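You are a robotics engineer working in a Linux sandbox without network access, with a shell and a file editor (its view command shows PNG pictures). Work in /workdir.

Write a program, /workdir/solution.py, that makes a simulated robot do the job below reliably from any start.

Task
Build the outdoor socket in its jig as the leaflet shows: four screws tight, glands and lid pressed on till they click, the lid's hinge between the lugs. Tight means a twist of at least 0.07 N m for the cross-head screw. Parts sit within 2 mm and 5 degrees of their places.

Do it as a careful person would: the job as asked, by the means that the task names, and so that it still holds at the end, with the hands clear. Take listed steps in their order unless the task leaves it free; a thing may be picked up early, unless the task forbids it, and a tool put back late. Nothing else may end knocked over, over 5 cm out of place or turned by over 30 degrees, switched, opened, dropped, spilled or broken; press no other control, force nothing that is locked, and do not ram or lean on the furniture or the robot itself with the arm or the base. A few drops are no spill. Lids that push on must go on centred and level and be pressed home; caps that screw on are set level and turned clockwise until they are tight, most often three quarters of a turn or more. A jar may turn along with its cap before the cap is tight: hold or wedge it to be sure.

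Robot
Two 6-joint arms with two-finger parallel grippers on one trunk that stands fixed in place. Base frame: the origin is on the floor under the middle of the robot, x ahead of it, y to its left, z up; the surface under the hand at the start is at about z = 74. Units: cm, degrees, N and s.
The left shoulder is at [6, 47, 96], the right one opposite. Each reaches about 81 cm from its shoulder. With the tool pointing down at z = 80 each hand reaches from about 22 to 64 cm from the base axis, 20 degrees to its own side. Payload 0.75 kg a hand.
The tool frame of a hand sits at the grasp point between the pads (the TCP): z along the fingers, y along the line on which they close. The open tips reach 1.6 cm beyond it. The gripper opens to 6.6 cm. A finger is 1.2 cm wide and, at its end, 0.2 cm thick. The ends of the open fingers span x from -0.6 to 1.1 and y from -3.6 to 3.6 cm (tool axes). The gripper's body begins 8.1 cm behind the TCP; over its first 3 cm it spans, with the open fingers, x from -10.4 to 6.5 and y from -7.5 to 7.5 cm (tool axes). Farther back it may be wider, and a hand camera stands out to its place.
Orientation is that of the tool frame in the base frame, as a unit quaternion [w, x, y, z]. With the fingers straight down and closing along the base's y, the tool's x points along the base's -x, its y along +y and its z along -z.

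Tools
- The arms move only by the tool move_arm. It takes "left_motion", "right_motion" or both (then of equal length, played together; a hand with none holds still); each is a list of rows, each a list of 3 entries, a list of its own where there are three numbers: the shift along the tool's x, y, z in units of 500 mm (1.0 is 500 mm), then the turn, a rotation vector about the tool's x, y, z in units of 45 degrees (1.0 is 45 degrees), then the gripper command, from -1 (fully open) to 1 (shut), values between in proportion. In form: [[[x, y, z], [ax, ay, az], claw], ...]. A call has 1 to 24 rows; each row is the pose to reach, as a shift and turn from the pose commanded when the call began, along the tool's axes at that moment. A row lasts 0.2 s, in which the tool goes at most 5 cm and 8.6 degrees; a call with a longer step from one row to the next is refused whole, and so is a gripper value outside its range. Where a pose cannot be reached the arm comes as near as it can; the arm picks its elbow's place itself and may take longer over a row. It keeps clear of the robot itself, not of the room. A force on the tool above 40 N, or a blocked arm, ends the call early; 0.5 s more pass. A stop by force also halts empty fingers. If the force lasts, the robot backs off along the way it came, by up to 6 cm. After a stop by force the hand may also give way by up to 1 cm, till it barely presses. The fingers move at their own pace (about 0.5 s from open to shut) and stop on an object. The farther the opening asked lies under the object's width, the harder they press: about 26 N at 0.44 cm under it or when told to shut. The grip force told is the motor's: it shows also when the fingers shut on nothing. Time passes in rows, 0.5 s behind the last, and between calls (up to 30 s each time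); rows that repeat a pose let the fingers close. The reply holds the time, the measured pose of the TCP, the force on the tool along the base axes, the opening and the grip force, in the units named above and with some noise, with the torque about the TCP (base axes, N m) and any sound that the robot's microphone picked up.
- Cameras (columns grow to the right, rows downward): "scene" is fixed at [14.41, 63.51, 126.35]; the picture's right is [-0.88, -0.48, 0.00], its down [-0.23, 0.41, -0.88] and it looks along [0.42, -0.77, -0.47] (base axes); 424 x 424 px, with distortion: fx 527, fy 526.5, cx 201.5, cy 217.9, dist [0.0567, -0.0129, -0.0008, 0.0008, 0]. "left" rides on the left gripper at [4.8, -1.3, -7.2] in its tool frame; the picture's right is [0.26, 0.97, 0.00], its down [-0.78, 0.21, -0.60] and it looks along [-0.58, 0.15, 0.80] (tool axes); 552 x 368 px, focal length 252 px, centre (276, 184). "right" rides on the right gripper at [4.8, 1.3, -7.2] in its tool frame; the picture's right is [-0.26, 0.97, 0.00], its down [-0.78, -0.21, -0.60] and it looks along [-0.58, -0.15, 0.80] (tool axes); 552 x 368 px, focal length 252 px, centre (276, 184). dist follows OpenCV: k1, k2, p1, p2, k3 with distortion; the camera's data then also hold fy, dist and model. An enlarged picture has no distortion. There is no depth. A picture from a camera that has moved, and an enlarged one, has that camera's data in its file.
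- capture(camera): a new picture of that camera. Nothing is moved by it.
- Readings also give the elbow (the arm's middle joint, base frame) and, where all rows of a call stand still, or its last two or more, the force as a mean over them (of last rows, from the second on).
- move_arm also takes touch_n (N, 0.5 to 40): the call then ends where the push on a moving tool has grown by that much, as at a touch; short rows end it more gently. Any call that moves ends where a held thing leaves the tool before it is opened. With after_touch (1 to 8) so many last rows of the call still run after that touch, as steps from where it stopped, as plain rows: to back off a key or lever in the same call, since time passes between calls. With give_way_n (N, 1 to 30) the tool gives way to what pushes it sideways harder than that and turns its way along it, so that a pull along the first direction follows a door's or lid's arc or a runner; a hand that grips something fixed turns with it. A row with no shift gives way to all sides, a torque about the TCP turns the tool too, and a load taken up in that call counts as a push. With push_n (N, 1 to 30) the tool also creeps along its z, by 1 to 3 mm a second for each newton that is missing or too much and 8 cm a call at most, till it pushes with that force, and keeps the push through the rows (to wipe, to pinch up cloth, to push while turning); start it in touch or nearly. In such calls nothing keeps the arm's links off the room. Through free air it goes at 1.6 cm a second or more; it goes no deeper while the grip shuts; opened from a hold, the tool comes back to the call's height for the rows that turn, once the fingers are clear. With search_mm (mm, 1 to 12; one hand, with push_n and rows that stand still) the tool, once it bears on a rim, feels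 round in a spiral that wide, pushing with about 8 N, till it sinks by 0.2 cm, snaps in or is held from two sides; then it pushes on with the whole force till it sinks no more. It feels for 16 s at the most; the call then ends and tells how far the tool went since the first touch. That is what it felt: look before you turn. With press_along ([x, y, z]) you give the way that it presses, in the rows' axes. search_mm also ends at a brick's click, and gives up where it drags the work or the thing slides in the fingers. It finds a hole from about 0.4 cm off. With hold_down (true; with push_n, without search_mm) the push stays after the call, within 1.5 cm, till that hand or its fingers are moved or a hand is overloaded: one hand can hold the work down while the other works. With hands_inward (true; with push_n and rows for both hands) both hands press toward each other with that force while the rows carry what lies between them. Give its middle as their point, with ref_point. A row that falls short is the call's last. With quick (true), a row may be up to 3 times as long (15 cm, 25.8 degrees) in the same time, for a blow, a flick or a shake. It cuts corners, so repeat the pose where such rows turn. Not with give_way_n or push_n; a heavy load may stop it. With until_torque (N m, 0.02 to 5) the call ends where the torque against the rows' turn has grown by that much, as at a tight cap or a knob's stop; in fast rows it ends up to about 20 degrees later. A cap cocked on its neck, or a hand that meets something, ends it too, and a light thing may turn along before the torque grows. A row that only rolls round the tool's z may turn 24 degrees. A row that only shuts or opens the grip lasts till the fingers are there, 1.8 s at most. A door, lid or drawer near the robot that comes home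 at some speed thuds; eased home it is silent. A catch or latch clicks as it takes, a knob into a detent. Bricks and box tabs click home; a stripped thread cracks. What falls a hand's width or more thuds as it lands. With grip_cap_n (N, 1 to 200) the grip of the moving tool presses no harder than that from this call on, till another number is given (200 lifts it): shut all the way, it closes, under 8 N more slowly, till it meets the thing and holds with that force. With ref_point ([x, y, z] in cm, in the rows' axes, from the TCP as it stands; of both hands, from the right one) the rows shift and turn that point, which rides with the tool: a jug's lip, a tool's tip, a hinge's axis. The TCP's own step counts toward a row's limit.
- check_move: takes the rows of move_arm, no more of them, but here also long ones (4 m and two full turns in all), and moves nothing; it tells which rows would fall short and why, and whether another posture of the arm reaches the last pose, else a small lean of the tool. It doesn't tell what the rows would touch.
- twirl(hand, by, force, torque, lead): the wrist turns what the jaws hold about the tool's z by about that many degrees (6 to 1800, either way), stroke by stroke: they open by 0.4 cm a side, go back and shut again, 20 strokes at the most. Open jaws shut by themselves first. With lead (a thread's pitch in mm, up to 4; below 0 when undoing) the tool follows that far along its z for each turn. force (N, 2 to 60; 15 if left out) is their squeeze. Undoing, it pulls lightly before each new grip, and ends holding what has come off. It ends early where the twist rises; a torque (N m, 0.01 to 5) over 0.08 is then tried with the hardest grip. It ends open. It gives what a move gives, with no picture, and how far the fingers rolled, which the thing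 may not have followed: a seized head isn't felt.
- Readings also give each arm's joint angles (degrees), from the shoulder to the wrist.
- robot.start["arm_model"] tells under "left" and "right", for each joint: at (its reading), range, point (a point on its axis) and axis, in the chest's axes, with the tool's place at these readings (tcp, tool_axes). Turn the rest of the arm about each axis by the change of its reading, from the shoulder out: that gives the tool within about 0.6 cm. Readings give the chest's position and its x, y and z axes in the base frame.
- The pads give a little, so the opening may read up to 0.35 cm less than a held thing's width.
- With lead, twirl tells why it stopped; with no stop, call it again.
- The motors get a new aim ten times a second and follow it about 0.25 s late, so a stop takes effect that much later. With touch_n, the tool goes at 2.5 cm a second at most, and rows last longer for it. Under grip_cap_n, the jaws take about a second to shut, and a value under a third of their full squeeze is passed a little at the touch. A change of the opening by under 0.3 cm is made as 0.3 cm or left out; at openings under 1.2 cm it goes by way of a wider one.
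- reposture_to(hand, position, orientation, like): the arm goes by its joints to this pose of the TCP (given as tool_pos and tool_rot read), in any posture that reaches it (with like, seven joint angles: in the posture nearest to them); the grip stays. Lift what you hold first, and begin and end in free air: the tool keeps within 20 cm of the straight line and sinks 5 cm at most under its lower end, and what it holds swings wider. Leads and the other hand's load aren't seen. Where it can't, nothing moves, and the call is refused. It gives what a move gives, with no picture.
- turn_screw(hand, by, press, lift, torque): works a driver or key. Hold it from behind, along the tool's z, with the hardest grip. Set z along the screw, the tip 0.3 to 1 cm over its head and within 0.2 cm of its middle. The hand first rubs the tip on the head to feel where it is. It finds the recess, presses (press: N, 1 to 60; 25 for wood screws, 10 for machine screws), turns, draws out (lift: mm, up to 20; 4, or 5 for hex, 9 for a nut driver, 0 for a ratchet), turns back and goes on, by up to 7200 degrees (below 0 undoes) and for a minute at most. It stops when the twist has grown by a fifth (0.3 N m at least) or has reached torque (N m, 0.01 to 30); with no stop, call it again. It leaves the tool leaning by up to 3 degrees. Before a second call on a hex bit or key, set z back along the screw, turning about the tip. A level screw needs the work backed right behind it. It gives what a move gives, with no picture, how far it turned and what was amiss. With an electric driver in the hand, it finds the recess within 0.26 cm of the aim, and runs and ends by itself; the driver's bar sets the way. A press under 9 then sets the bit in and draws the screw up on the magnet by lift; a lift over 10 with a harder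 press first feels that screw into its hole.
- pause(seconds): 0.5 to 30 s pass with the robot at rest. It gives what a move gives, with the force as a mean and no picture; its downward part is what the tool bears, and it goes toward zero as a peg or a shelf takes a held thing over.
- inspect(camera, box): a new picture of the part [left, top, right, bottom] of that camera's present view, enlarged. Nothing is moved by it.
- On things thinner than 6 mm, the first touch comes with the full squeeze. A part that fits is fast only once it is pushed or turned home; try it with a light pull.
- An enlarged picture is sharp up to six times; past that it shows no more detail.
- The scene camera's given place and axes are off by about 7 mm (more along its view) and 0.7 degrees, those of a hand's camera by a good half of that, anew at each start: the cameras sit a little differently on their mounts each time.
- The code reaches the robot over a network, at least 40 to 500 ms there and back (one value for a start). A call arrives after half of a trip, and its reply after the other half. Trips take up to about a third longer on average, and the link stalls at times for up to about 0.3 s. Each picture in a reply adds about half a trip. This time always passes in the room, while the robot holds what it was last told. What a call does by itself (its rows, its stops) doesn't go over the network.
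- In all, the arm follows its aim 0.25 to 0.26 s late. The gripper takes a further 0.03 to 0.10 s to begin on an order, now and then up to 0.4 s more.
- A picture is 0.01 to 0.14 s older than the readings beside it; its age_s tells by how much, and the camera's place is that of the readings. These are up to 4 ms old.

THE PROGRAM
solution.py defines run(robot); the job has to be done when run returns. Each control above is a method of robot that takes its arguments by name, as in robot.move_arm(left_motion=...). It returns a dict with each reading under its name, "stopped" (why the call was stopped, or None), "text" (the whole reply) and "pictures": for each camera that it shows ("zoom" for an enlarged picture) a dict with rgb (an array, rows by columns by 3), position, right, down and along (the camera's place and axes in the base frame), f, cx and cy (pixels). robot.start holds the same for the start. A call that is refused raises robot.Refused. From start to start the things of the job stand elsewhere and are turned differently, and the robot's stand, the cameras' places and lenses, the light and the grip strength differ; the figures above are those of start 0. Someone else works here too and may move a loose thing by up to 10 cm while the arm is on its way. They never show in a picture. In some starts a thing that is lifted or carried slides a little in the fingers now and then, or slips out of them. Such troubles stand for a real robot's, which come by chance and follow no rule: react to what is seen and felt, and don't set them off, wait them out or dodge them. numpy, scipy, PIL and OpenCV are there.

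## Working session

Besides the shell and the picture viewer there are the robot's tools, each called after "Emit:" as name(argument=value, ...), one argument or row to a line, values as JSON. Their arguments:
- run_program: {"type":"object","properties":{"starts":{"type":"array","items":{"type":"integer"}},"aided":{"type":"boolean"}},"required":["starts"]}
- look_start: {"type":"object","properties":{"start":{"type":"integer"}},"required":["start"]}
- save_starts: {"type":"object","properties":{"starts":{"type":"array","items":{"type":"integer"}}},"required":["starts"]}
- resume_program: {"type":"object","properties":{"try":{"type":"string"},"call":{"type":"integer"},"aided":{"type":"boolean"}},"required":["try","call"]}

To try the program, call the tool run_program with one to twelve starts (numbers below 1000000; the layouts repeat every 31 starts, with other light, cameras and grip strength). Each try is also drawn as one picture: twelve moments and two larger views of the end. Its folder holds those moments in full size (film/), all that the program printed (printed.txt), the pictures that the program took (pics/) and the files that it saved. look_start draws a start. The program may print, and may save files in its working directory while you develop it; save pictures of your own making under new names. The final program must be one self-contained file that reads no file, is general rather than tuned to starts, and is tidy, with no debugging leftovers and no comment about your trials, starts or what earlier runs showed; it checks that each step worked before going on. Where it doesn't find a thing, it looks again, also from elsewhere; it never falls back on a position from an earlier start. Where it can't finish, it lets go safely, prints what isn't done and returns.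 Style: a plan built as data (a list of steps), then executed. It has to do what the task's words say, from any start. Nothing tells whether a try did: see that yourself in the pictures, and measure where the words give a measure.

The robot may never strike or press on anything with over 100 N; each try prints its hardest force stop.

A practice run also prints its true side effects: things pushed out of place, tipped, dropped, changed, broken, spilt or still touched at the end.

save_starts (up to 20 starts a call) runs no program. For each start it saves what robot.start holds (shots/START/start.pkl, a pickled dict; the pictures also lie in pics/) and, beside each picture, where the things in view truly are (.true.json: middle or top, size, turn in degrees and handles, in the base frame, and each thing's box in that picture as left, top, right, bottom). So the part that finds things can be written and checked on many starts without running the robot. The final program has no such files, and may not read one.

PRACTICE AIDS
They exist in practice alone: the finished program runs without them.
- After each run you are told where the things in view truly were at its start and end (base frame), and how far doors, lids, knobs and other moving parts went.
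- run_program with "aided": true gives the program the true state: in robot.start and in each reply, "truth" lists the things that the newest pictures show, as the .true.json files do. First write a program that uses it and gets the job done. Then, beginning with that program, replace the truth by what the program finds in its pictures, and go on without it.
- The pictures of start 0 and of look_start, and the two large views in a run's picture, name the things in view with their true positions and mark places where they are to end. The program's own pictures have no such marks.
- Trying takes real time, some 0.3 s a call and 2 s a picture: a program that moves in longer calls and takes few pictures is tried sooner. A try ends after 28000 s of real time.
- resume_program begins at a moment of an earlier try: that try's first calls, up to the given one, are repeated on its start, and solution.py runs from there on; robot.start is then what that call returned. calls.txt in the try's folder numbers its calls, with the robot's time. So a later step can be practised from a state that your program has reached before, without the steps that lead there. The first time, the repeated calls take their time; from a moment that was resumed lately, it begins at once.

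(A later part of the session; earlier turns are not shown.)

Emit:
run_program(
  starts=[303,304,305,306,307,308,309,310,311,312,313,314],
  aided=true,
)

```text
start 303: the program ran to its end; ended at 1865 s after 1046 calls; force stops 0; side effects: none; picture: runs/080_start303/film.png
truly, at the start (base frame, cm): large socket box middle [46.6, 11.9, 76.5], turned -10.0 degrees; terminal strip middle [35.6, 23.0, 74.7], turned 101.0 degrees; large gasket middle [50.1, 31.1, 75.4], turned -114.0 degrees; large socket insert middle [39.1, 1.5, 76.2], turned -15.0 degrees; large cable gland middle [46.9, -26.5, 75.5], turned 66.0 degrees; large cable gland middle [44.0, -33.1, 75.5], turned 66.0 degrees; cross-head screw middle [43.8, -23.1, 75.2], turned 66.0 degrees; cross-head screw middle [42.4, -26.4, 75.2], turned 66.0 degrees; cross-head screw middle [40.9, -29.7, 75.2], turned 66.0 degrees; cross-head screw middle [39.4, -33.0, 75.2], turned 66.0 degrees; large socket lid middle [56.2, 14.8, 74.6], turned -116.0 degrees; electric cross screwdriver middle [58.3, -21.3, 89.9], turned -91.0 degrees; way bar (green end pushed in: it drives in; red: o middle [57.8, -21.3, 84.8], slid to 0.5 (shut -0.5, open 0.5); cross screwdriver middle [58.2, -29.7, 84.1], turned -91.0 degrees; screw stand middle [43.6, -29.0, 74.6], turned -114.0 degrees; gasket rest middle [50.1, 31.1, 74.6], turned -114.0 degrees
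truly, at the end (base frame, cm): large socket box middle [50.4, -5.0, 77.9], turned -90.0 degrees; terminal strip middle [50.3, -5.0, 76.4], turned 0.0 degrees; large gasket middle [50.4, -5.0, 80.5], turned 180.0 degrees; large socket insert middle [50.5, -5.0, 79.9], turned -90.0 degrees; large cable gland middle [50.4, -1.8, 77.3], turned 0.0 degrees; large cable gland middle [50.4, -8.3, 77.3], turned 179.0 degrees; cross-head screw middle [52.7, -2.8, 80.4], turned 166.0 degrees; cross-head screw middle [52.7, -7.3, 80.4], turned -144.0 degrees; cross-head screw middle [48.1, -2.7, 80.4], turned 135.0 degrees; cross-head screw middle [48.1, -7.3, 80.4], turned 48.0 degrees; large socket lid middle [50.4, -5.0, 81.6], turned -90.0 degrees; screw stand middle [43.6, -28.7, 74.6], turned -116.0 degrees; spring clip middle [45.4, 43.4, 77.7], turned -90.0 degrees; electric cross screwdriver middle [58.5, -21.4, 89.9], turned -90.0 degrees; cross screwdriver middle [58.1, -29.7, 84.1], turned -91.0 degrees; spring clip middle [45.4, 47.8, 77.7], turned -90.0 degrees
truly, parts that move: way bar (green end pushed in: it drives in; red: o slides from -5 (shut) to 5 (open) mm: 5 at the start, 5 to 5 on the way, 5 at the end; electric cross screwdriver shaft turns from 0 (shut) to 360 (open) degrees: -0 at the start, -9411.1 to 2.4 on the way, -9410.2 at the end
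ALL DONE

start 304: the program ran to its end; ended at 1514 s after 968 calls; force stops 0; side effects: none; picture: runs/080_start304/film.png
truly, at the start (base frame, cm): large socket box middle [51.8, 8.9, 76.5], turned -174.0 degrees; terminal strip middle [60.3, 31.5, 74.7], turned 93.0 degrees; large gasket middle [44.5, 21.1, 75.4], turned -106.0 degrees; large socket insert middle [41.5, -3.8, 76.2], turned -93.0 degrees; large cable gland middle [49.1, -19.0, 75.5], turned 74.0 degrees; large cable gland middle [47.0, -26.0, 75.5], turned 74.0 degrees; cross-head screw middle [45.5, -16.1, 75.2], turned 74.0 degrees; large socket lid middle [63.4, 8.3, 74.6], turned 158.0 degrees; gasket rest middle [44.5, 21.1, 74.6], turned -106.0 degrees; screw stand middle [46.1, -22.0, 74.6], turned -106.0 degrees; electric cross screwdriver middle [62.5, -26.0, 89.9], turned -91.0 degrees; spring clip middle [50.4, 43.4, 77.7], turned -90.0 degrees; way bar (green end pushed in: it drives in; red: o middle [62.0, -26.0, 84.8], slid to 0.5 (shut -0.5, open 0.5)
truly, at the end (base frame, cm): large socket box middle [55.4, -5.0, 77.9], turned -90.0 degrees; terminal strip middle [55.4, -5.0, 76.4], turned 180.0 degrees; large gasket middle [55.4, -5.0, 80.5], turned 90.0 degrees; large socket insert middle [55.5, -5.0, 79.9], turned -90.0 degrees; large cable gland middle [55.4, -1.7, 77.3], turned 0.0 degrees; large cable gland middle [55.4, -8.3, 77.3], turned 0.0 degrees; cross-head screw middle [57.7, -2.7, 80.4], turned -57.0 degrees; cross-head screw middle [57.7, -7.3, 80.4], turned 56.0 degrees; cross-head screw middle [53.2, -2.7, 80.4], turned 171.0 degrees; cross-head screw middle [53.1, -7.3, 80.4], turned -178.0 degrees; large socket lid middle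 [55.4, -5.0, 81.6], turned -90.0 degrees; gasket rest middle [44.4, 21.0, 74.6], turned -106.0 degrees; screw stand middle [46.1, -22.1, 74.6], turned -106.0 degrees; electric cross screwdriver middle [62.8, -26.0, 89.9], turned -92.0 degrees; spring clip middle [50.4, 43.4, 77.7], turned -90.0 degrees; cross screwdriver middle [62.4, -34.3, 84.1], turned -90.0 degrees
truly, parts that move: way bar (green end pushed in: it drives in; red: o slides from -5 (shut) to 5 (open) mm: 5 at the start, 5 to 5 on the way, 5 at the end; electric cross screwdriver shaft turns from 0 (shut) to 360 (open) degrees: -0 at the start, -9555.6 to 0.4 on the way, -9553.7 at the end
TROUBLE in 10 stand screw 2 in its hole : the screw 2 slipped out of the fingers
ALL DONE

start 305: the program ran to its end; ended at 1451 s after 840 calls; force stops 0; side effects: none; picture: runs/080_start305/film.png
truly, at the start (base frame, cm): large socket box middle [38.6, 6.7, 76.5], turned -140.0 degrees; terminal strip middle [49.4, 5.5, 74.7], turned 113.0 degrees; large gasket middle [37.8, 28.8, 75.4], turned -76.0 degrees; large socket insert middle [41.8, -9.6, 76.2], turned 94.0 degrees; large cable gland middle [40.0, -22.8, 75.5], turned 121.0 degrees; large cable gland middle [43.8, -28.9, 75.5], turned 121.0 degrees; cross-head screw middle [35.5, -23.4, 75.2], turned 121.0 degrees; cross-head screw middle [37.4, -26.5, 75.2], turned 121.0 degrees; cross-head screw middle [39.2, -29.6, 75.2], turned 121.0 degrees; cross-head screw middle [41.1, -32.7, 75.2], turned 121.0 degrees; large socket lid middle [54.7, 20.7, 74.6], turned -95.0 degrees; electric cross screwdriver middle [59.9, -24.1, 89.9], turned -84.0 degrees; gasket rest middle [37.8, 28.8, 74.6], turned -76.0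 degrees; screw stand middle [40.2, -27.0, 74.6], turned -59.0 degrees; way bar (green end pushed in: it drives in; red: o middle [59.4, -24.1, 84.8], slid to 0.5 (shut -0.5, open 0.5); cross screwdriver middle [60.9, -32.4, 84.1], turned -84.0 degrees
truly, at the end (base frame, cm): large socket box middle [50.4, -5.0, 77.9], turned -90.0 degrees; terminal strip middle [50.4, -5.0, 76.4], turned 0.0 degrees; large gasket middle [50.4, -5.0, 80.5], turned 180.0 degrees; large socket insert middle [50.5, -5.0, 79.9], turned -90.0 degrees; large cable gland middle [50.4, -1.7, 77.3], turned 0.0 degrees; large cable gland middle [50.4, -8.3, 77.3], turned 0.0 degrees; cross-head screw middle [52.7, -2.7, 80.4], turned 167.0 degrees; cross-head screw middle [52.7, -7.3, 80.4], turned 116.0 degrees; cross-head screw middle [48.1, -2.7, 80.4], turned 69.0 degrees; cross-head screw middle [48.1, -7.3, 80.4], turned 113.0 degrees; large socket lid middle [50.4, -5.0, 81.6], turned -89.0 degrees; gasket rest middle [37.6, 29.1, 74.6], turned -77.0 degrees; screw stand middle [40.2, -26.9, 74.6], turned -59.0 degrees; spring clip middle [45.4, 43.4, 77.7], turned -90.0 degrees; electric cross screwdriver middle [59.8, -24.1, 89.9], turned -89.0 degrees; spring clip middle [45.4, 47.8, 77.7], turned -90.0 degrees
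truly, parts that move: way bar (green end pushed in: it drives in; red: o slides from -5 (shut) to 5 (open) mm: 5 at the start, 5 to 5 on the way, 5 at the end; electric cross screwdriver shaft turns from 0 (shut) to 360 (open) degrees: -0 at the start, -9567.9 to 2.2 on the way, -9566.7 at the end
TROUBLE in 7 lay the gasket on the box : the gasket slipped out of the fingers
ALL DONE

start 306: the program ran to its end; ended at 1819 s after 1119 calls; force stops 0; side effects: none; picture: runs/080_start306/film.png
truly, at the start (base frame, cm): large socket box middle [33.8, 13.9, 76.5], turned 65.0 degrees; terminal strip middle [62.8, -10.8, 74.7], turned 36.0 degrees; large gasket middle [59.6, 31.1, 75.4], turned -99.0 degrees; large socket insert middle [39.4, -3.4, 76.2], turned -38.0 degrees; large cable gland middle [44.3, -20.1, 75.5], turned 86.0 degrees; large cable gland middle [43.8, -27.3, 75.5], turned 86.0 degrees; cross-head screw middle [40.3, -18.0, 75.2], turned 86.0 degrees; cross-head screw middle [40.0, -21.6, 75.2], turned 86.0 degrees; cross-head screw middle [39.7, -25.2, 75.2], turned 86.0 degrees; cross-head screw middle [39.5, -28.7, 75.2], turned 86.0 degrees; large socket lid middle [46.9, 17.9, 74.6], turned 146.0 degrees; screw stand middle [42.1, -23.6, 74.6], turned -94.0 degrees; electric cross screwdriver middle [58.8, -20.9, 89.9], turned -74.0 degrees; way bar (green end pushed in: it drives in; red: o middle [58.4, -21.0, 84.8], slid to 0.5 (shut -0.5, open 0.5); electric cross screwdriver shaft middle [58.9, -20.8, 79.5], turned to -0.0 degrees (shut 0.0, open 360.0); cross screwdriver middle [61.3, -28.9, 84.1], turned -74.0 degrees
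truly, at the end (base frame, cm): large socket box middle [50.4, -4.9, 77.9], turned 90.0 degrees; large gasket middle [50.5, -5.0, 80.5], turned -180.0 degrees; large socket insert middle [50.5, -5.0, 79.9], turned -90.0 degrees; large cable gland middle [50.4, -1.7, 77.3], turned 0.0 degrees; large cable gland middle [50.4, -8.2, 77.3], turned 0.0 degrees; cross-head screw middle [52.7, -2.7, 80.4], turned -152.0 degrees; cross-head screw middle [52.7, -7.2, 80.4], turned -131.0 degrees; cross-head screw middle [48.1, -2.7, 80.4], turned -102.0 degrees; cross-head screw middle [48.1, -7.2, 80.4], turned 37.0 degrees; large socket lid middle [50.4, -5.0, 81.6], turned -89.0 degrees; screw stand middle [42.9, -23.8, 74.6], turned -96.0 degrees; spring clip middle [45.4, 43.4, 77.7], turned -90.0 degrees; electric cross screwdriver middle [59.2, -20.8, 89.9], turned -82.0 degrees; spring clip middle [45.4, 47.8, 77.7], turned -90.0 degrees; way bar (green end pushed in: it drives in; red: o middle [58.6, -20.9, 84.9], slid to 0.5 (shut -0.5, open 0.5); cross screwdriver middle [61.3, -28.8, 84.1], turned -74.0 degrees
truly, parts that move: way bar (green end pushed in: it drives in; red: o slides from -5 (shut) to 5 (open) mm: 5 at the start, 5 to 5 on the way, 5 at the end; electric cross screwdriver shaft turns from 0 (shut) to 360 (open) degrees: -0 at the start, -9648.9 to -0 on the way, -9646.3 at the end
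TROUBLE in 11 stand screw 3 in its hole : the screw 3 slipped out of the fingers
ALL DONE

start 307: the program ran to its end; ended at 1634 s after 880 calls; force stops 0; side effects: none; picture: runs/080_start307/film.png
truly, at the start (base frame, cm): large socket box middle [37.1, 14.7, 76.5], turned 170.0 degrees; terminal strip middle [49.7, 19.9, 74.7], turned -126.0 degrees; large gasket middle [51.6, 31.0, 75.4], turned -114.0 degrees; large socket insert middle [62.2, 7.6, 76.2], turned 164.0 degrees; large cable gland middle [54.9, -20.3, 75.5], turned 93.0 degrees; large cable gland middle [55.3, -27.5, 75.5], turned 93.0 degrees; cross-head screw middle [50.6, -18.8, 75.2], turned 93.0 degrees; cross-head screw middle [50.8, -22.4, 75.2], turned 93.0 degrees; cross-head screw middle [51.0, -26.0, 75.2], turned 93.0 degrees; cross-head screw middle [51.2, -29.6, 75.2], turned 93.0 degrees; large socket lid middle [66.5, 21.0, 74.6], turned -119.0 degrees; screw stand middle [53.1, -24.2, 74.6], turned -87.0 degrees; electric cross screwdriver middle [65.9, -22.8, 89.9], turned -93.0 degrees; way bar (green end pushed in: it drives in; red: o middle [65.5, -22.8, 84.8], slid to 0.5 (shut -0.5, open 0.5); cross screwdriver middle [65.6, -31.2, 84.1], turned -93.0 degrees; electric cross screwdriver shaft middle [66.0, -22.8, 79.5], turned to -0.0 degrees (shut 0.0, open 360.0)
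truly, at the end (base frame, cm): large socket box middle [55.5, -5.0, 77.9], turned 90.0 degrees; terminal strip middle [55.5, -5.1, 76.4], turned -180.0 degrees; large gasket middle [55.4, -5.1, 80.5], turned 90.0 degrees; large socket insert middle [55.5, -5.0, 79.9], turned -90.0 degrees; large cable gland middle [55.5, -1.8, 77.3], turned 0.0 degrees; large cable gland middle [55.5, -8.3, 77.3], turned 0.0 degrees; cross-head screw middle [57.7, -2.8, 80.4], turned -75.0 degrees; cross-head screw middle [57.7, -7.3, 80.4], turned -79.0 degrees; cross-head screw middle [53.2, -2.8, 80.4], turned -135.0 degrees; cross-head screw middle [53.2, -7.3, 80.4], turned -46.0 degrees; large socket lid middle [55.4, -5.0, 81.6], turned -90.0 degrees; spring clip middle [50.4, 43.4, 77.7], turned -90.0 degrees; gasket rest middle [51.5, 31.0, 74.6], turned -114.0 degrees; spring clip middle [50.4, 47.8, 77.7], turned -90.0 degrees; screw stand middle [53.3, -24.2, 74.6], turned -87.0 degrees; electric cross screwdriver middle [66.0, -22.6, 89.9], turned -92.0 degrees
truly, parts that move: way bar (green end pushed in: it drives in; red: o slides from -5 (shut) to 5 (open) mm: 5 at the start, 5 to 5 on the way, 5 at the end; electric cross screwdriver shaft turns from 0 (shut) to 360 (open) degrees: -0 at the start, -9592.1 to -0 on the way, -9592.1 at the end
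ALL DONE

start 308: the program ran to its end; ended at 2657 s after 1542 calls; force stops 0; side effects: none; picture: runs/080_start308/film.png
truly, at the start (base frame, cm): large socket box middle [42.3, 18.9, 76.5], turned 1.0 degrees; terminal strip middle [60.9, -3.9, 74.7], turned -3.0 degrees; large gasket middle [54.2, 32.1, 75.4], turned -59.0 degrees; large socket insert middle [35.6, 4.5, 76.2], turned -38.0 degrees; large cable gland middle [41.2, -20.1, 75.5], turned 115.0 degrees; large cable gland middle [44.2, -26.7, 75.5], turned 115.0 degrees; cross-head screw middle [36.6, -20.2, 75.2], turned 115.0 degrees; cross-head screw middle [38.1, -23.5, 75.2], turned 115.0 degrees; cross-head screw middle [39.7, -26.8, 75.2], turned 115.0 degrees; cross-head screw middle [41.2, -30.0, 75.2], turned 115.0 degrees; large socket lid middle [62.0, 17.1, 74.6], turned -56.0 degrees; screw stand middle [40.9, -24.3, 74.6], turned -65.0 degrees; electric cross screwdriver middle [59.7, -25.7, 89.9], turned -70.0 degrees; way bar (green end pushed in: it drives in; red: o middle [59.2, -25.9, 84.8], slid to 0.5 (shut -0.5, open 0.5); gasket rest middle [54.2, 32.1, 74.6], turned -59.0 degrees; spring clip middle [45.4, 43.4, 77.7], turned -90.0 degrees
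truly, at the end (base frame, cm): large socket box middle [50.4, -5.0, 77.9], turned 90.0 degrees; large gasket middle [50.4, -5.0, 80.5], turned 0.0 degrees; large socket insert middle [50.5, -5.0, 79.9], turned -90.0 degrees; large cable gland middle [50.5, -1.7, 77.3], turned 0.0 degrees; large cable gland middle [50.4, -8.3, 77.3], turned 0.0 degrees; cross-head screw middle [52.7, -2.7, 80.4], turned 157.0 degrees; cross-head screw middle [52.7, -7.3, 80.4], turned 4.0 degrees; cross-head screw middle [48.2, -2.7, 80.4], turned 165.0 degrees; cross-head screw middle [48.1, -7.3, 80.4], turned 180.0 degrees; large socket lid middle [50.4, -5.0, 81.6], turned -89.0 degrees; screw stand middle [40.7, -24.1, 74.6], turned -65.0 degrees; electric cross screwdriver middle [59.6, -25.6, 89.9], turned -85.0 degrees; spring clip middle [45.4, 43.4, 77.7], turned -90.0 degrees; way bar (green end pushed in: it drives in; red: o middle [59.2, -25.7, 84.8], slid to 0.5 (shut -0.5, open 0.5); spring clip middle [45.4, 47.8, 77.7], turned -90.0 degrees; cross screwdriver middle [62.5, -33.6, 84.1], turned -70.0 degrees
truly, parts that move: way bar (green end pushed in: it drives in; red: o slides from -5 (shut) to 5 (open) mm: 5 at the start, 5 to 5 on the way, 5 at the end; electric cross screwdriver shaft turns from 0 (shut) to 360 (open) degrees: -0 at the start, -9652.1 to 7.9 on the way, -9649.8 at the end
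TROUBLE in 4 lay the terminal strip into its pocket : the left arm fell short of a pose
TROUBLE in 4 lay the terminal strip into its pocket : there is no free way for the left arm
TROUBLE in 4 lay the terminal strip into its pocket : the box has turned in the fingers
TROUBLE in 4 lay the terminal strip into its pocket : the right arm fell short of a pose
TROUBLE in 4 lay the terminal strip into its pocket : the right arm fell short of a pose
TROUBLE in 8 set the insert on the gasket : the insert slipped out of the fingers
TROUBLE in 10 stand screw 2 in its hole : the screw 2 slipped out of the fingers
ALL DONE

start 309: the program ran to its end; ended at 1612 s after 880 calls; force stops 0; side effects: none; picture: runs/080_start309/film.png
truly, at the start (base frame, cm): large socket box middle [30.3, -2.8, 76.5], turned -103.0 degrees; terminal strip middle [61.5, 0.8, 74.7], turned 167.0 degrees; large gasket middle [41.3, 5.2, 75.4], turned -93.0 degrees; large socket insert middle [36.4, -12.7, 76.2], turned -8.0 degrees; large cable gland middle [42.4, -28.9, 75.5], turned 58.0 degrees; large cable gland middle [38.5, -35.0, 75.5], turned 58.0 degrees; cross-head screw middle [39.8, -25.2, 75.2], turned 58.0 degrees; cross-head screw middle [37.9, -28.2, 75.2], turned 58.0 degrees; cross-head screw middle [35.9, -31.2, 75.2], turned 58.0 degrees; cross-head screw middle [34.0, -34.3, 75.2], turned 58.0 degrees; large socket lid middle [54.4, 10.0, 74.6], turned -97.0 degrees; gasket rest middle [41.3, 5.2, 74.6], turned -93.0 degrees; screw stand middle [38.7, -31.0, 74.6], turned -122.0 degrees; electric cross screwdriver middle [60.6, -30.7, 89.9], turned -88.0 degrees; way bar (green end pushed in: it drives in; red: o middle [60.1, -30.7, 84.8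], slid to 0.5 (shut -0.5, open 0.5); cross screwdriver middle [61.0, -39.1, 84.1], turned -88.0 degrees
truly, at the end (base frame, cm): large socket box middle [50.4, -15.0, 77.9], turned -90.0 degrees; terminal strip middle [50.5, -15.0, 76.4], turned -180.0 degrees; large gasket middle [50.4, -15.0, 80.5], turned -90.0 degrees; large socket insert middle [50.5, -15.0, 79.9], turned -90.0 degrees; large cable gland middle [50.4, -11.8, 77.3], turned -180.0 degrees; large cable gland middle [50.4, -18.3, 77.3], turned -180.0 degrees; cross-head screw middle [52.7, -12.7, 80.4], turned 145.0 degrees; cross-head screw middle [52.7, -17.3, 80.4], turned 178.0 degrees; cross-head screw middle [48.2, -12.7, 80.4], turned 40.0 degrees; cross-head screw middle [48.2, -17.3, 80.4], turned 103.0 degrees; large socket lid middle [50.4, -15.0, 81.6], turned -89.0 degrees; screw stand middle [38.9, -30.9, 74.6], turned -123.0 degrees; spring clip middle [45.4, 33.4, 77.7], turned -90.0 degrees; spring clip middle [45.4, 37.8, 77.7], turned -90.0 degrees; pillar thumb nut middle [45.4, 42.2, 76.7], turned 90.0 degrees; electric cross screwdriver middle [61.0, -30.9, 89.9], turned -100.0 degrees
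truly, parts that move: way bar (green end pushed in: it drives in; red: o slides from -5 (shut) to 5 (open) mm: 5 at the start, 5 to 5 on the way, 5 at the end; electric cross screwdriver shaft turns from 0 (shut) to 360 (open) degrees: -0 at the start, -9506.6 to 1.2 on the way, -9503.8 at the end
ALL DONE

start 310: the program ran to its end; ended at 1726 s after 887 calls; force stops 0; side effects: none; picture: runs/080_start310/film.png
truly, at the start (base frame, cm): large socket box middle [32.4, -10.4, 76.5], turned 174.0 degrees; terminal strip middle [47.1, 7.4, 74.7], turned 89.0 degrees; large gasket middle [38.7, 15.2, 75.4], turned -66.0 degrees; large socket insert middle [61.3, -7.2, 76.2], turned -1.0 degrees; large cable gland middle [45.4, -25.1, 75.5], turned 66.0 degrees; large cable gland middle [42.5, -31.7, 75.5], turned 66.0 degrees; cross-head screw middle [42.2, -21.8, 75.2], turned 66.0 degrees; cross-head screw middle [40.8, -25.1, 75.2], turned 66.0 degrees; cross-head screw middle [39.4, -28.4, 75.2], turned 66.0 degrees; cross-head screw middle [37.9, -31.7, 75.2], turned 66.0 degrees; large socket lid middle [54.3, 13.6, 74.6], turned -57.0 degrees; gasket rest middle [38.7, 15.2, 74.6], turned -66.0 degrees; electric cross screwdriver middle [60.5, -20.0, 89.9], turned -97.0 degrees; cross screwdriver middle [59.6, -28.3, 84.1], turned -97.0 degrees; way bar (green end pushed in: it drives in; red: o middle [60.0, -19.9, 84.8], slid to 0.5 (shut -0.5, open 0.5); screw stand middle [42.1, -27.7, 74.6], turned -114.0 degrees
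truly, at the end (base frame, cm): large socket box middle [50.4, -5.0, 77.9], turned -90.0 degrees; terminal strip middle [50.4, -5.0, 76.4], turned 0.0 degrees; large gasket middle [50.4, -5.0, 80.5], turned -90.0 degrees; large socket insert middle [50.5, -5.0, 79.9], turned -90.0 degrees; large cable gland middle [50.4, -1.8, 77.3], turned -179.0 degrees; large cable gland middle [50.4, -8.3, 77.3], turned -180.0 degrees; cross-head screw middle [52.7, -2.7, 80.4], turned -157.0 degrees; cross-head screw middle [52.7, -7.3, 80.4], turned -154.0 degrees; cross-head screw middle [48.1, -2.7, 80.4], turned 139.0 degrees; cross-head screw middle [48.1, -7.3, 80.4], turned 126.0 degrees; large socket lid middle [50.4, -5.0, 81.6], turned -89.0 degrees; screw stand middle [42.0, -27.2, 74.6], turned -115.0 degrees; spring clip middle [45.4, 43.4, 77.7], turned -90.0 degrees; gasket rest middle [38.6, 15.2, 74.6], turned -66.0 degrees; spring clip middle [45.4, 47.8, 77.7], turned -90.0 degrees; cross screwdriver middle [59.7, -28.3, 84.1], turned -97.0 degrees
truly, parts that move: way bar (green end pushed in: it drives in; red: o slides from -5 (shut) to 5 (open) mm: 5 at the start, 5 to 5 on the way, 5 at the end; electric cross screwdriver shaft turns from 0 (shut) to 360 (open) degrees: -0 at the start, -9528.4 to 1.2 on the way, -9526.6 at the end
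ALL DONE

start 311: the program ran to its end; ended at 1460 s after 884 calls; force stops 0; side effects: none; picture: runs/080_start311/film.png
truly, at the start (base frame, cm): large socket box middle [36.7, 33.6, 76.5], turned 61.0 degrees; terminal strip middle [36.1, 18.6, 74.7], turned -125.0 degrees; large gasket middle [44.0, 22.9, 75.4], turned -123.0 degrees; large socket insert middle [40.9, 9.6, 76.2], turned 102.0 degrees; large cable gland middle [43.3, -19.3, 75.5], turned 63.0 degrees; large cable gland middle [40.0, -25.7, 75.5], turned 63.0 degrees; cross-head screw middle [40.4, -15.8, 75.2], turned 63.0 degrees; cross-head screw middle [38.7, -19.0, 75.2], turned 63.0 degrees; cross-head screw middle [37.1, -22.2, 75.2], turned 63.0 degrees; cross-head screw middle [35.4, -25.4, 75.2], turned 63.0 degrees; large socket lid middle [57.5, 22.8, 74.6], turned 52.0 degrees; electric cross screwdriver middle [60.3, -21.0, 89.9], turned -93.0 degrees; screw stand middle [39.8, -21.7, 74.6], turned -117.0 degrees; gasket rest middle [44.0, 22.9, 74.6], turned -123.0 degrees; way bar (green end pushed in: it drives in; red: o middle [59.9, -20.9, 84.8], slid to 0.5 (shut -0.5, open 0.5); cross screwdriver middle [60.0, -29.3, 84.1], turned -93.0 degrees
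truly, at the end (base frame, cm): large socket box middle [50.5, -5.0, 77.9], turned -90.0 degrees; terminal strip middle [50.5, -5.0, 76.4], turned 179.0 degrees; large gasket middle [50.4, -5.0, 80.5], turned 90.0 degrees; large socket insert middle [50.6, -5.0, 79.9], turned -90.0 degrees; large cable gland middle [50.5, -1.7, 77.3], turned 180.0 degrees; large cable gland middle [50.5, -8.3, 77.3], turned 180.0 degrees; cross-head screw middle [52.7, -2.7, 80.4], turned -53.0 degrees; cross-head screw middle [52.7, -7.3, 80.4], turned -159.0 degrees; cross-head screw middle [48.2, -2.7, 80.4], turned 113.0 degrees; cross-head screw middle [48.2, -7.3, 80.4], turned 32.0 degrees; large socket lid middle [50.4, -5.0, 81.6], turned -90.0 degrees; screw stand middle [39.8, -21.6, 74.6], turned -118.0 degrees; spring clip middle [45.4, 43.4, 77.7], turned -90.0 degrees; gasket rest middle [43.9, 22.8, 74.6], turned -123.0 degrees; spring clip middle [45.4, 47.8, 77.7], turned -90.0 degrees; electric cross screwdriver middle [60.4, -20.6, 89.9], turned -91.0 degrees
truly, parts that move: way bar (green end pushed in: it drives in; red: o slides from -5 (shut) to 5 (open) mm: 5 at the start, 5 to 5 on the way, 5 at the end; electric cross screwdriver shaft turns from 0 (shut) to 360 (open) degrees: -0 at the start, -9433.5 to 0.2 on the way, -9432.4 at the end
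ALL DONE

start 312: the program ran to its end; ended at 1368 s after 859 calls; force stops 0; side effects: none; picture: runs/080_start312/film.png
truly, at the start (base frame, cm): large socket box middle [43.6, 9.9, 76.5], turned -98.0 degrees; terminal strip middle [39.0, -14.9, 74.7], turned -84.0 degrees; large gasket middle [42.9, 24.9, 75.4], turned -68.0 degrees; large socket insert middle [62.4, 6.9, 76.2], turned -35.0 degrees; large cable gland middle [48.0, -25.3, 75.5], turned 94.0 degrees; large cable gland middle [48.5, -32.5, 75.5], turned 94.0 degrees; large socket lid middle [61.5, 18.2, 74.6], turned -36.0 degrees; gasket rest middle [42.9, 24.9, 74.6], turned -68.0 degrees; electric cross screwdriver middle [61.3, -18.0, 89.9], turned -104.0 degrees; spring clip middle [45.4, 43.4, 77.7], turned -90.0 degrees; cross screwdriver middle [59.5, -26.1, 84.1], turned -104.0 degrees; way bar (green end pushed in: it drives in; red: o middle [60.9, -17.9, 84.8], slid to 0.5 (shut -0.5, open 0.5); screw stand middle [46.2, -29.1, 74.6], turned -86.0 degrees; terminal cover middle [55.9, 39.5, 75.0], turned -90.0 degrees; spring clip middle [45.4, 47.8, 77.7], turned -90.0 degrees; electric cross screwdriver shaft middle [61.4, -18.0, 79.5], turned to -0.0 degrees (shut 0.0, open 360.0)
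truly, at the end (base frame, cm): large socket box middle [50.4, -5.0, 77.9], turned -90.0 degrees; terminal strip middle [50.4, -5.1, 76.4], turned 179.0 degrees; large gasket middle [50.4, -5.0, 80.5], turned -90.0 degrees; large socket insert middle [50.5, -5.0, 79.9], turned -90.0 degrees; large cable gland middle [50.4, -1.8, 77.3], turned 180.0 degrees; large cable gland middle [50.4, -8.3, 77.3], turned 0.0 degrees; cross-head screw middle [52.7, -2.8, 80.4], turned 118.0 degrees; cross-head screw middle [52.7, -7.3, 80.4], turned 58.0 degrees; cross-head screw middle [48.1, -2.7, 80.4], turned 3.0 degrees; cross-head screw middle [48.1, -7.3, 80.4], turned -150.0 degrees; large socket lid middle [50.4, -5.0, 81.6], turned -90.0 degrees; gasket rest middle [42.8, 25.0, 74.6], turned -68.0 degrees; spring clip middle [45.4, 43.4, 77.7], turned -90.0 degrees; screw stand middle [46.2, -29.3, 74.6], turned -86.0 degrees; spring clip middle [45.4, 47.8, 77.7], turned -90.0 degrees; cross screwdriver middle [59.5, -26.1, 84.1], turned -104.0 degrees
truly, parts that move: way bar (green end pushed in: it drives in; red: o slides from -5 (shut) to 5 (open) mm: 5 at the start, 5 to 5 on the way, 5 at the end; electric cross screwdriver shaft turns from 0 (shut) to 360 (open) degrees: -0 at the start, -9543.1 to 0.1 on the way, -9542.3 at the end
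ALL DONE

start 313: the program ran to its end; ended at 1851 s after 1050 calls; force stops 0; side effects: none; picture: runs/080_start313/film.png
truly, at the start (base frame, cm): large socket box middle [38.3, -6.9, 76.5], turned -104.0 degrees; terminal strip middle [46.3, -16.4, 74.7], turned -82.0 degrees; large gasket middle [64.3, 26.6, 75.4], turned -127.0 degrees; large socket insert middle [65.0, -4.6, 76.2], turned -102.0 degrees; large cable gland middle [52.0, -28.1, 75.5], turned 84.0 degrees; large cable gland middle [51.2, -35.2, 75.5], turned 84.0 degrees; large socket lid middle [57.6, 12.9, 74.6], turned 42.0 degrees; electric cross screwdriver middle [64.8, -31.2, 89.9], turned -93.0 degrees; screw stand middle [49.6, -31.5, 74.6], turned -96.0 degrees; way bar (green end pushed in: it drives in; red: o middle [64.4, -31.2, 84.8], slid to 0.5 (shut -0.5, open 0.5)
truly, at the end (base frame, cm): large socket box middle [55.4, -10.0, 77.9], turned -90.0 degrees; large gasket middle [55.4, -10.0, 80.5], turned 90.0 degrees; large socket insert middle [55.5, -10.0, 79.9], turned -90.0 degrees; large cable gland middle [55.4, -6.8, 77.3], turned 0.0 degrees; large cable gland middle [55.4, -13.3, 77.3], turned 0.0 degrees; cross-head screw middle [57.7, -7.7, 80.4], turned -168.0 degrees; cross-head screw middle [57.7, -12.3, 80.4], turned -115.0 degrees; cross-head screw middle [53.1, -7.7, 80.4], turned -175.0 degrees; cross-head screw middle [53.1, -12.3, 80.4], turned -142.0 degrees; large socket lid middle [55.4, -10.0, 81.6], turned -89.0 degrees; spring clip middle [50.4, 38.4, 77.7], turned -90.0 degrees; spring clip middle [50.4, 42.8, 77.7], turned -90.0 degrees; screw stand middle [49.7, -31.4, 74.6], turned -96.0 degrees; pillar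 thumb nut middle [50.4, 47.2, 76.7], turned 90.0 degrees; electric cross screwdriver middle [64.9, -31.2, 89.9], turned -98.0 degrees; peg strip middle [50.4, 45.0, 75.1], turned -90.0 degrees
truly, parts that move: way bar (green end pushed in: it drives in; red: o slides from -5 (shut) to 5 (open) mm: 5 at the start, 5 to 5 on the way, 5 at the end; electric cross screwdriver shaft turns from 0 (shut) to 360 (open) degrees: -0 at the start, -9771.8 to -0 on the way, -9771.8 at the end
ALL DONE

start 314: the program ran to its end; ended at 1580 s after 1003 calls; force stops 0; side effects: none; picture: runs/080_start314/film.png
truly, at the start (base frame, cm): large socket box middle [52.3, 10.6, 76.5], turned -4.0 degrees; terminal strip middle [60.8, 14.6, 74.7], turned 46.0 degrees; large gasket middle [44.7, 27.9, 75.4], turned -123.0 degrees; large socket insert middle [27.0, 1.4, 76.2], turned -141.0 degrees; large cable gland middle [50.1, -25.2, 75.5], turned 99.0 degrees; large cable gland middle [51.3, -32.3, 75.5], turned 99.0 degrees; cross-head screw middle [45.7, -24.1, 75.2], turned 99.0 degrees; cross-head screw middle [46.3, -27.7, 75.2], turned 99.0 degrees; large socket lid middle [56.2, 23.9, 74.6], turned -90.0 degrees; electric cross screwdriver middle [59.7, -19.4, 89.9], turned -88.0 degrees; way bar (green end pushed in: it drives in; red: o middle [59.3, -19.4, 84.8], slid to 0.5 (shut -0.5, open 0.5); cross screwdriver middle [60.1, -27.8, 84.1], turned -88.0 degrees; screw stand middle [48.8, -29.2, 74.6], turned -81.0 degrees; electric cross screwdriver shaft middle [59.8, -19.4, 79.5], turned to -0.0 degrees (shut 0.0, open 360.0); tool block middle [60.0, -23.6, 77.5], turned -88.0 degrees; gasket rest middle [44.7, 27.9, 74.6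], turned -123.0 degrees
truly, at the end (base frame, cm): large socket box middle [50.4, -5.0, 77.9], turned -90.0 degrees; terminal strip middle [50.5, -4.9, 76.4], turned -180.0 degrees; large gasket middle [50.4, -5.0, 80.5], turned -90.0 degrees; large socket insert middle [50.5, -5.0, 79.9], turned -90.0 degrees; large cable gland middle [50.4, -1.7, 77.3], turned -180.0 degrees; large cable gland middle [50.4, -8.2, 77.3], turned 0.0 degrees; cross-head screw middle [52.7, -2.7, 80.4], turned -143.0 degrees; cross-head screw middle [52.7, -7.3, 80.4], turned -84.0 degrees; cross-head screw middle [48.2, -2.7, 80.4], turned -8.0 degrees; cross-head screw middle [48.2, -7.3, 80.4], turned -78.0 degrees; large socket lid middle [50.4, -5.0, 81.6], turned -90.0 degrees; spring clip middle [45.4, 43.4, 77.7], turned -90.0 degrees; gasket rest middle [44.7, 27.9, 74.6], turned -123.0 degrees; electric cross screwdriver middle [59.4, -19.2, 89.9], turned -88.0 degrees; screw stand middle [49.0, -29.0, 74.6], turned -82.0 degrees; cross screwdriver middle [60.1, -27.6, 84.1], turned -87.0 degrees
truly, parts that move: way bar (green end pushed in: it drives in; red: o slides from -5 (shut) to 5 (open) mm: 5 at the start, 5 to 5 on the way, 5 at the end; electric cross screwdriver shaft turns from 0 (shut) to 360 (open) degrees: -0 at the start, -9463.8 to 0.2 on the way, -9463 at the end
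TROUBLE in 3 set the box into the jig : the box slipped out of the fingers
ALL DONE
```

```bash
cd /workdir && awk "/^STEP 4 /,/^STEP 5 /" runs/080_start308/dev.txt | grep -v "chi \|feel\|jaws\|MARK\|doubt\|wriggle\|review\|bearing\|settle\|line up\| sees " | cut -c1-240 | head -90; cat src/83_driver.py
```

```text
STEP 4 lay the terminal strip into its pocket
[136] plan None
[136] plan None
[136] plan None
[136] plan None
[151] clearing (array([60.63, -3.82, 74.  ]), array([60.63,  9.18, 74.7 ]))
  [174] SHORT ['left hand out of reach, approached as far as the arm can: row 21 (row 21: the arm would meet the other arm; short by 1.1 cm and 0.0 degrees)']
TROUBLE in 4 lay the terminal strip into its pocket : the left arm fell short of a pose
  [176] CHECK left hand would fall short: row 1, 2 (row 1: the arm would meet the other arm; short by 3.0 cm and 3.0 degrees; another posture of the arm reaches the last pose)
  [177] CHECK left hand would fall short: row 7, 8, 9, 10 (row 7: the arm would meet the other arm; short by 1.5 cm and 1.0 degrees; another posture of the arm reaches the last pose)
  [178] CHECK left hand would fall short: row 13, 14, 15, 16 (row 13: the arm would meet the other arm; short by 0.7 cm and 0.0 degrees; another posture of the arm reaches the last pose)
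  [179] CHECK left hand would fall short: row 20, 21, 22, 23 (row 20: the arm would meet the other arm; short by 0.3 cm and 0.0 degrees; another posture of the arm reaches the last pose)
  [180] CHECK left hand would fall short: row 1, 2, 3, 4, 5, 6, 21, 22, 23, 24 (row 1: the arm would meet the other arm; short by 1.0 cm and 0.0 degrees; another posture of the arm reaches the last pose)
  [181] CHECK left hand would fall short: row 15, 16, 17, 18 (row 15: the arm would meet the other arm; short by 0.6 cm and 0.0 degrees; another posture of the arm reaches the last pose)
  [182] CHECK left hand would fall short: row 21, 22, 23, 24 (row 21: the arm would meet the other arm; short by 0.6 cm and 0.0 degrees; another posture of the arm reaches the last pose)
  [183] CHECK left hand would fall short: row 22, 23 (row 22: the arm would meet the other arm; short by 0.7 cm and 0.0 degrees; another posture of the arm reaches the last pose)
  [184] CHECK left hand would fall short: row 20, 21, 22, 23 (row 20: the arm would meet the other arm; short by 0.9 cm and 0.0 degrees; another posture of the arm reaches the last pose)
  [185] CHECK left hand would fall short: row 19, 20, 21, 22 (row 19: the arm would meet the other arm; short by 0.7 cm and 0.0 degrees; another posture of the arm reaches the last pose)
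  [186] CHECK left hand would fall short: row 20, 21, 22, 23, 24 (row 20: the arm would meet the other arm; short by 0.4 cm and 0.0 degrees; another posture of the arm reaches the last pose)
  [187] CHECK left hand would fall short: row 1, 2, 3, 4, 23, 24 (row 1: the arm would meet the other arm; short by 1.0 cm and 0.0 degrees; another posture of the arm reaches the last pose)
  [188] CHECK left hand would fall short: row 1, 2, 3, 4, 5, 6, 7, 8, 9, 10, 11, 12, 13, 14, 15, 16, 17, 18, 19, 20, 21, 22, 23, 24 (row 1: the arm would meet the other arm; short by 1.5 cm and 0.0 degrees; another posture of the arm reache
[227] plan ('box', (False,), 'right', 15, array([0.8, 0. , 3.9]), 'F', array([29., -6.]), 90, array([ 0.  ,  0.26, -0.97]), False)
[248] pick (True, 5.96, array([ 0.08,  0.01, -0.01,  0.15, -0.41,  0.19]))
[267] plan ('box', (False,), 'left', 76, array([0. , 0. , 3.9]), 'F', array([ 29.  , -13.97]), -90, array([ 0.  , -0.97, -0.24]), True)
[289] pick (True, 5.94, array([-0.19, -0.01, -0.05, -0.19, -0.14,  0.07]))
  [290] CHECK left hand would fall short: row 13, 14, 15, 16, 17, 18, 19, 20, 21, 22, 23 (row 13: the arm can't take that pose from this posture; short by 0.4 cm and 1.0 degrees; another posture of the arm reaches the last pose)
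  [296] CHECK left hand would fall short: row 11, 12, 13, 14 (row 11: the arm can't take that pose from this posture; short by 1.2 cm and 3.0 degrees; another posture of the arm reaches the last pose)
  [297] CHECK left hand would fall short: row 11, 12, 13, 14, 15, 16, 17, 18, 19, 20, 21, 22, 23, 24 (row 11: the arm can't take that pose from this posture; short by 1.2 cm and 3.0 degrees; another posture of the arm reaches the last pose)
  [298] CHECK left hand would fall short: row 10, 11, 12, 13, 14, 15, 16, 17 (row 10: the arm can't take that pose from this posture; short by 1.9 cm and 4.0 degrees; another posture of the arm reaches the last pose)
  [299] CHECK left hand would fall short: row 12, 13, 14, 15, 16, 17, 18, 19, 20, 21, 22, 23, 24 (row 12: the arm can't take that pose from this posture; short by 1.5 cm and 4.0 degrees; another posture of the arm reaches the last pose)
  [300] CHECK left hand would fall short: row 10, 11, 12, 13, 14, 15, 16, 17, 18, 19, 20, 21, 22, 23 (row 10: the arm can't take that pose from this posture; short by 1.6 cm and 4.0 degrees; another posture of the arm reaches the last pose)
  [301] CHECK left hand would fall short: row 11, 12, 13, 14, 15, 16, 17, 18, 19, 20, 21, 22, 23, 24 (row 11: the arm can't take that pose from this posture; short by 1.6 cm and 4.0 degrees; another posture of the arm reaches the last pose)
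  [302] CHECK left hand would fall short: row 10, 11, 12, 13, 14, 15, 16, 17, 18, 19, 20, 21, 22, 23 (row 10: the arm can't take that pose from this posture; short by 0.9 cm and 2.0 degrees; another posture of the arm reaches the last pose)
  [303] CHECK left hand would fall short: row 10 (row 10: the arm can't take that pose from this posture; short by 1.2 cm and 3.0 degrees; another posture of the arm reaches the last pose)
  [304] CHECK left hand would fall short: row 13, 14, 15, 16, 17, 18, 19, 20, 21, 22, 23, 24 (row 13: the arm can't take that pose from this posture; short by 1.2 cm and 4.0 degrees; another posture of the arm reaches the last pose)
  [305] CHECK left hand would fall short: row 11, 12, 13, 14, 15, 16, 17, 18, 19, 20, 21, 22, 23 (row 11: the arm can't take that pose from this posture; short by 0.5 cm and 1.0 degrees; another posture of the arm reaches the last pose)
  [306] CHECK left hand would fall short: row 12, 13, 14, 15, 16, 17, 18, 19, 20, 21, 22, 23 (row 12: the arm can't take that pose from this posture; short by 0.6 cm and 1.0 degrees; another posture of the arm reaches the last pose)
  [307] CHECK left hand would fall short: row 12, 13, 14, 15, 16, 17, 18, 19, 20, 21, 22, 23, 24 (row 12: the arm can't take that pose from this posture; short by 1.6 cm and 1.0 degrees; another posture of the arm reaches the last pose)
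TROUBLE in 4 lay the terminal strip into its pocket : there is no free way for the left arm
TROUBLE in 4 lay the terminal strip into its pocket : the box has turned in the fingers
[349] plan ('box', (False,), 'left', 0, array([ 0. , -0. ,  3.9]), 'F', array([29.,  3.]), 60, array([ 0., -0., -1.]), False)
[364] pick (True, 5.92, array([-0.01,  0.04,  0.09,  0.17,  0.14,  0.29]))
[379] plan ('box', (False,), 'right', 22, array([-0. ,  0.8,  3.9]), 'F', array([50.28, -4.64]), 0, array([-0.  ,  0.37, -0.93]), True)
[398] pick (True, 5.92, array([ 0.03,  0.11,  0.04, -0.01, -0.32,  0.06]))
  misfit box [ 0.05  0.07 -0.01  0.09  0.16 -0.02]
[437] plan ('terminal strip', (False,), 'right', 12, array([ 0.  , -0.  ,  1.17]), 'n', array([50.28, -4.64]), -180, array([ 0.21,  0.  , -0.98]), True)
[443] pick (False, 2.81, None)
[498] plan None
[498] plan None
[498] plan None
[498] plan None
[512] clearing (array([60.46,  0.07, 74.71]), array([59.14,  5.6 , 74.7 ]))
[570] plan ('terminal strip', (False,), 'left', 29, array([-0.14, -0.15,  0.41]), 'F', array([28.82,  9.68]), 15, array([-0.47,  0.12, -0.87]), False)
[589] pick (True, 1.3, array([-0.07, -0.02, -0.04,  0.04,  0.22,  0.2 ]))
[608] plan ('terminal strip', (False,), 'right', 36, array([0. , 0. , 0.6]), 'F', array([29., -9.]), -180, array([ 0.  ,  0.59, -0.81]), False)
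  [615] SHORT ["right hand out of reach, approached as far as the arm can: row 19 (row 19: the arm would meet the robot's body; short by 0.6 cm and 0.0 degrees)"]
TROUBLE in 4 lay the terminal strip into its pocket : the right arm fell short of a pose
[617] plan ('terminal strip', (False,), 'right', 36, array([0. , 0. , 0.6]), 'F', array([29., -9.]), 180, array([ 0.  ,  0.59, -0.81]), False)
  [623] SHORT ["right hand out of reach, approached as far as the arm can: row 1 (row 1: the arm would meet the robot's body; short by 1.0 cm and 1.0 degrees)"]
TROUBLE in 4 lay the terminal strip into its pocket : the right arm fell short of a pose
[625] plan ('terminal strip', (False,), 'right', 36, array([-0. , -0. ,  0.6]), 'F', array([29., -9.]), 180, array([ 0.  ,  0.59, -0.81]), False)
[639] pick (True, 3.29, array([-0.  ,  0.04,  0.05,  0.11,  0.52, -0.26]))
[657] plan ('terminal strip', (False,), 'right', 12, array([0.7 , 0.  , 1.17]), 'F', array([50.28, -4.64]), 0, array([ 0.21, -0.  , -0.98]), True)
[669] pick (True, 1.49, array([-0.09, -0.02, -0.05, -1.01, -0.05,  0.01]))
  misfit terminal strip [-0.02 -0.04  0.    0.8   0.08 -0.13]
CPU 138
STEP 5 press in the right gland

# ---------------------------------------------------------------- the electric driver

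DRIVER_GRIPS = [Grip(4.2, 6.0, z, heading, 82, True, 0.4, 0, z / 10 + abs(heading) / 5)
                for z in (15.5, 17, 18.5) for heading in (0, -4, 4, -8, 8, -12, 12)]
DRIVER_WEIGHT = 4.0
RAKE_TILTS = (0, 15, -15)


class Driving(Hands):
    """Works the electric driver.  The hand holds it from the side, so that its camera sees the bit."""

    def comfort(self, arm, poses, opening, obstacles):
        """How much room the joints and the hand have in these tool poses; below 0 if they will not do."""
        way = arm.through(poses)
        if way is None:
            return -9.0
        return min(min(3.0, (arm.leeway(q) - 2) / 4, (abs(q[4]) - 15) / 8,
                       self.room(self.balls(arm, q, opening, False), obstacles)) for q in way)

    def take_driver(self, height=0.0):
        """Takes the driver out of its block, holding it at least so far from its tip."""
        driver = self.driver

        def poses(grip):
            T = driver.T @ grip.T
            return [T @ pose(-Z * 7), T, pose(Z * 8.5) @ T]

        def merit(arm, grip):
            return self.comfort(arm, poses(grip), grip.opening, self.placed(driver)) - grip.cost

        self.search([driver])
        driver.put(driver.T @ turned(Z * 180 * (driver.T[0, 0] < 0)))      # its two sides look much alike
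        arm = min(self.arms, key=lambda arm: norm(arm.shoulder - driver.middle))
        ways = [grip for grip in DRIVER_GRIPS if grip.T[2, 3] > height]
        grip = max(ways, key=lambda grip: merit(arm, grip))
        self.open_hand(arm, grip.opening)
        self.travel(arm, *poses(grip))
        if not self.locate(arm, driver, 1.0, 16):
            self.park(arm)
            driver.hold([(self.block, pose(Z * BORE_DEPTH))])
            driver.put(None)
            raise Trouble('the driver is not where it was')
        grip = max(ways, key=lambda grip: merit(arm, grip))
        driver.hold([])
        for back in (5, 3.2):
            arm.go(driver.T @ grip.T @ pose(-Z * back), rest=2)
            self.locate(arm, driver, 0.2)
        T = driver.T @ grip.T
        arm.settle(T, T[:3, 2], within=0.12, depth=0.12)
        tool = arm.T
        arm.jaws(0)
        arm.held, arm.grip, arm.grasped = driver, inv(tool) @ driver.T, arm.width
        arm.sag += arm.give(arm.q, -Z * DRIVER_WEIGHT, TIP)
        arm.go(pose(Z * 8.5) @ tool, step=0.5, rest=2)
        self.regard(arm, 0.3, 5)
        return arm

    def stance(self, arm, tip, stroke=np.zeros(3), headings=range(-80, 81, 10), tilts=(0,)):
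        """The driver's pose on that point in which the arm has most room, also after a stroke; and that room."""
        def rated(heading, tilt):
            T = flat(*tip, heading) @ turned(Y * tilt)
            poses = [pose(shift) @ T @ inv(arm.grip) for shift in (Z * 3, Z * 0, stroke)]
            skew = 1.5 * ((heading - np.median(headings)) / np.ptp(headings)) ** 2 + abs(tilt) / 100
            return T, self.comfort(arm, poses, arm.width, obstacles) - skew

        obstacles = self.placed()
        return max(itertools.starmap(rated, itertools.product(headings, tilts)), key=lambda way: way[1])

    @staticmethod
    def behind(part, way):
        """Where the bit comes down to push a part that way."""
        points = apply(part.T, part.shape.points)
        tip = part.middle + way * (((points - part.middle) @ way).min() - 0.8)
        return np.r_[tip[:2], part.heights.min() + min(np.ptp(part.heights) / 5, 0.35)]

    def slides(self, part, shift, margin):
        """Whether the bit gets behind a part to push it by that shift, and it soon has a margin to all things."""
        obstacles = self.placed(part)
        points = [apply(pose(shift * k) @ part.T, part.spots) + Z * 0.3 for k in np.linspace(0, 1, 10)]
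        gaps = [self.room(np.c_[p, np.zeros(len(p))], obstacles, False) for p in points]
        bit = self.behind(part, unit(shift)) + np.outer(np.arange(0.5, 9, 0.5), Z)
        return (all(gap > min(gaps[0] - 0.05 + 0.15 * k * margin, max(margin, 0.25)) for k, gap in enumerate(gaps)) and
                self.room(np.c_[bit, np.zeros(len(bit))], obstacles) > 0.35)

    def clearing(self, arm, part):
        """The nearest place where a hand gets at a part from many sides, and to which it can slide straight."""
        def reached(shift):
            tips = [self.behind(part, unit(shift)) + shift * k for k in (0, 1, 0.5)]
            return all(self.stance(arm, tip, unit(shift) * 2, tilts=RAKE_TILTS)[1] > 0.3 for tip in tips)

        def sides(shift):
            T = flat(*(part.middle + shift)[:2], TABLE + min(np.ptp(part.heights) * 0.8, 3.6))
            return len({heading for heading, grip in probes for arm in self.arms
                        if self.risk(arm, part, grip, T, obstacles) < 1.8})

        obstacles, raised = self.placed(part), part.heights.min() > TABLE + 0.5
        probes = [(heading, grip) for heading in range(-90, 91, 15)
                  for grip in grips(0, OPEN, 0, (heading,), (22, 36, 48))]
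        for margin, enough in ((0.25 if raised else 1.0, 5), (0, 5), (0, 1)):
            for shift in (np.r_[way, 0] * far for far in range(3, 28, 2) for way in ring(1, 24)):
                if self.slides(part, shift, margin) and sides(shift) >= enough and reached(shift):
                    return part.middle + shift
        part.lose()
        raise Trouble('there is no room to move the %s to' % part.name)

    def rake(self, part):
        """Pushes a part along with the driver's bit, stroke by stroke, to where a hand reaches it."""
        def stroke():
            way = (goal - part.middle) * (1, 1, 0)
            return self.behind(part, unit(way)), unit(way) * min(norm(way) + 1, 4.2)

        arm = self.holder(self.driver) or self.take_driver(18)
        goal, part.fallen, part.askew = self.clearing(arm, part), True, True
        for _ in range(20):
            if norm((goal - part.middle)[:2]) < 1.5:
                return
            if not self.slides(part, (goal - part.middle) * (1, 1, 0), 0):
                goal = self.clearing(arm, part)
            T, comfort = self.stance(arm, *stroke(), tilts=RAKE_TILTS)
            if comfort < -0.2:
                raise Trouble('the driver does not get behind the ' + part.name)
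            self.travel(arm, pose(Z * 3) @ T @ inv(arm.grip), T @ inv(arm.grip), margin=1.0)
            self.regard(arm)
            before = part.middle
            if not self.locate(arm, part, 1.0, 16) and self.in_view(arm, part, arm.T) > 0.7:
                part.lose()
                raise Trouble('the %s does not show' % part.name)
            goal = goal + part.middle - before
            tip, shift = stroke()
            tool = pose(tip, T) @ inv(arm.grip)
            for step in (Z * 3, Z * 0, shift, shift * 0.85, shift * 0.85 + Z * 3):
                arm.go(pose(step) @ tool, step=0.4)
            part.T = pose(shift * 0.6) @ part.T
            if part.heights.min() > TABLE + 0.5 or not self.locate(arm, part, 2.0, 56):
                part.lose()
                self.search([part])
                if self.plan(part):
                    return
```

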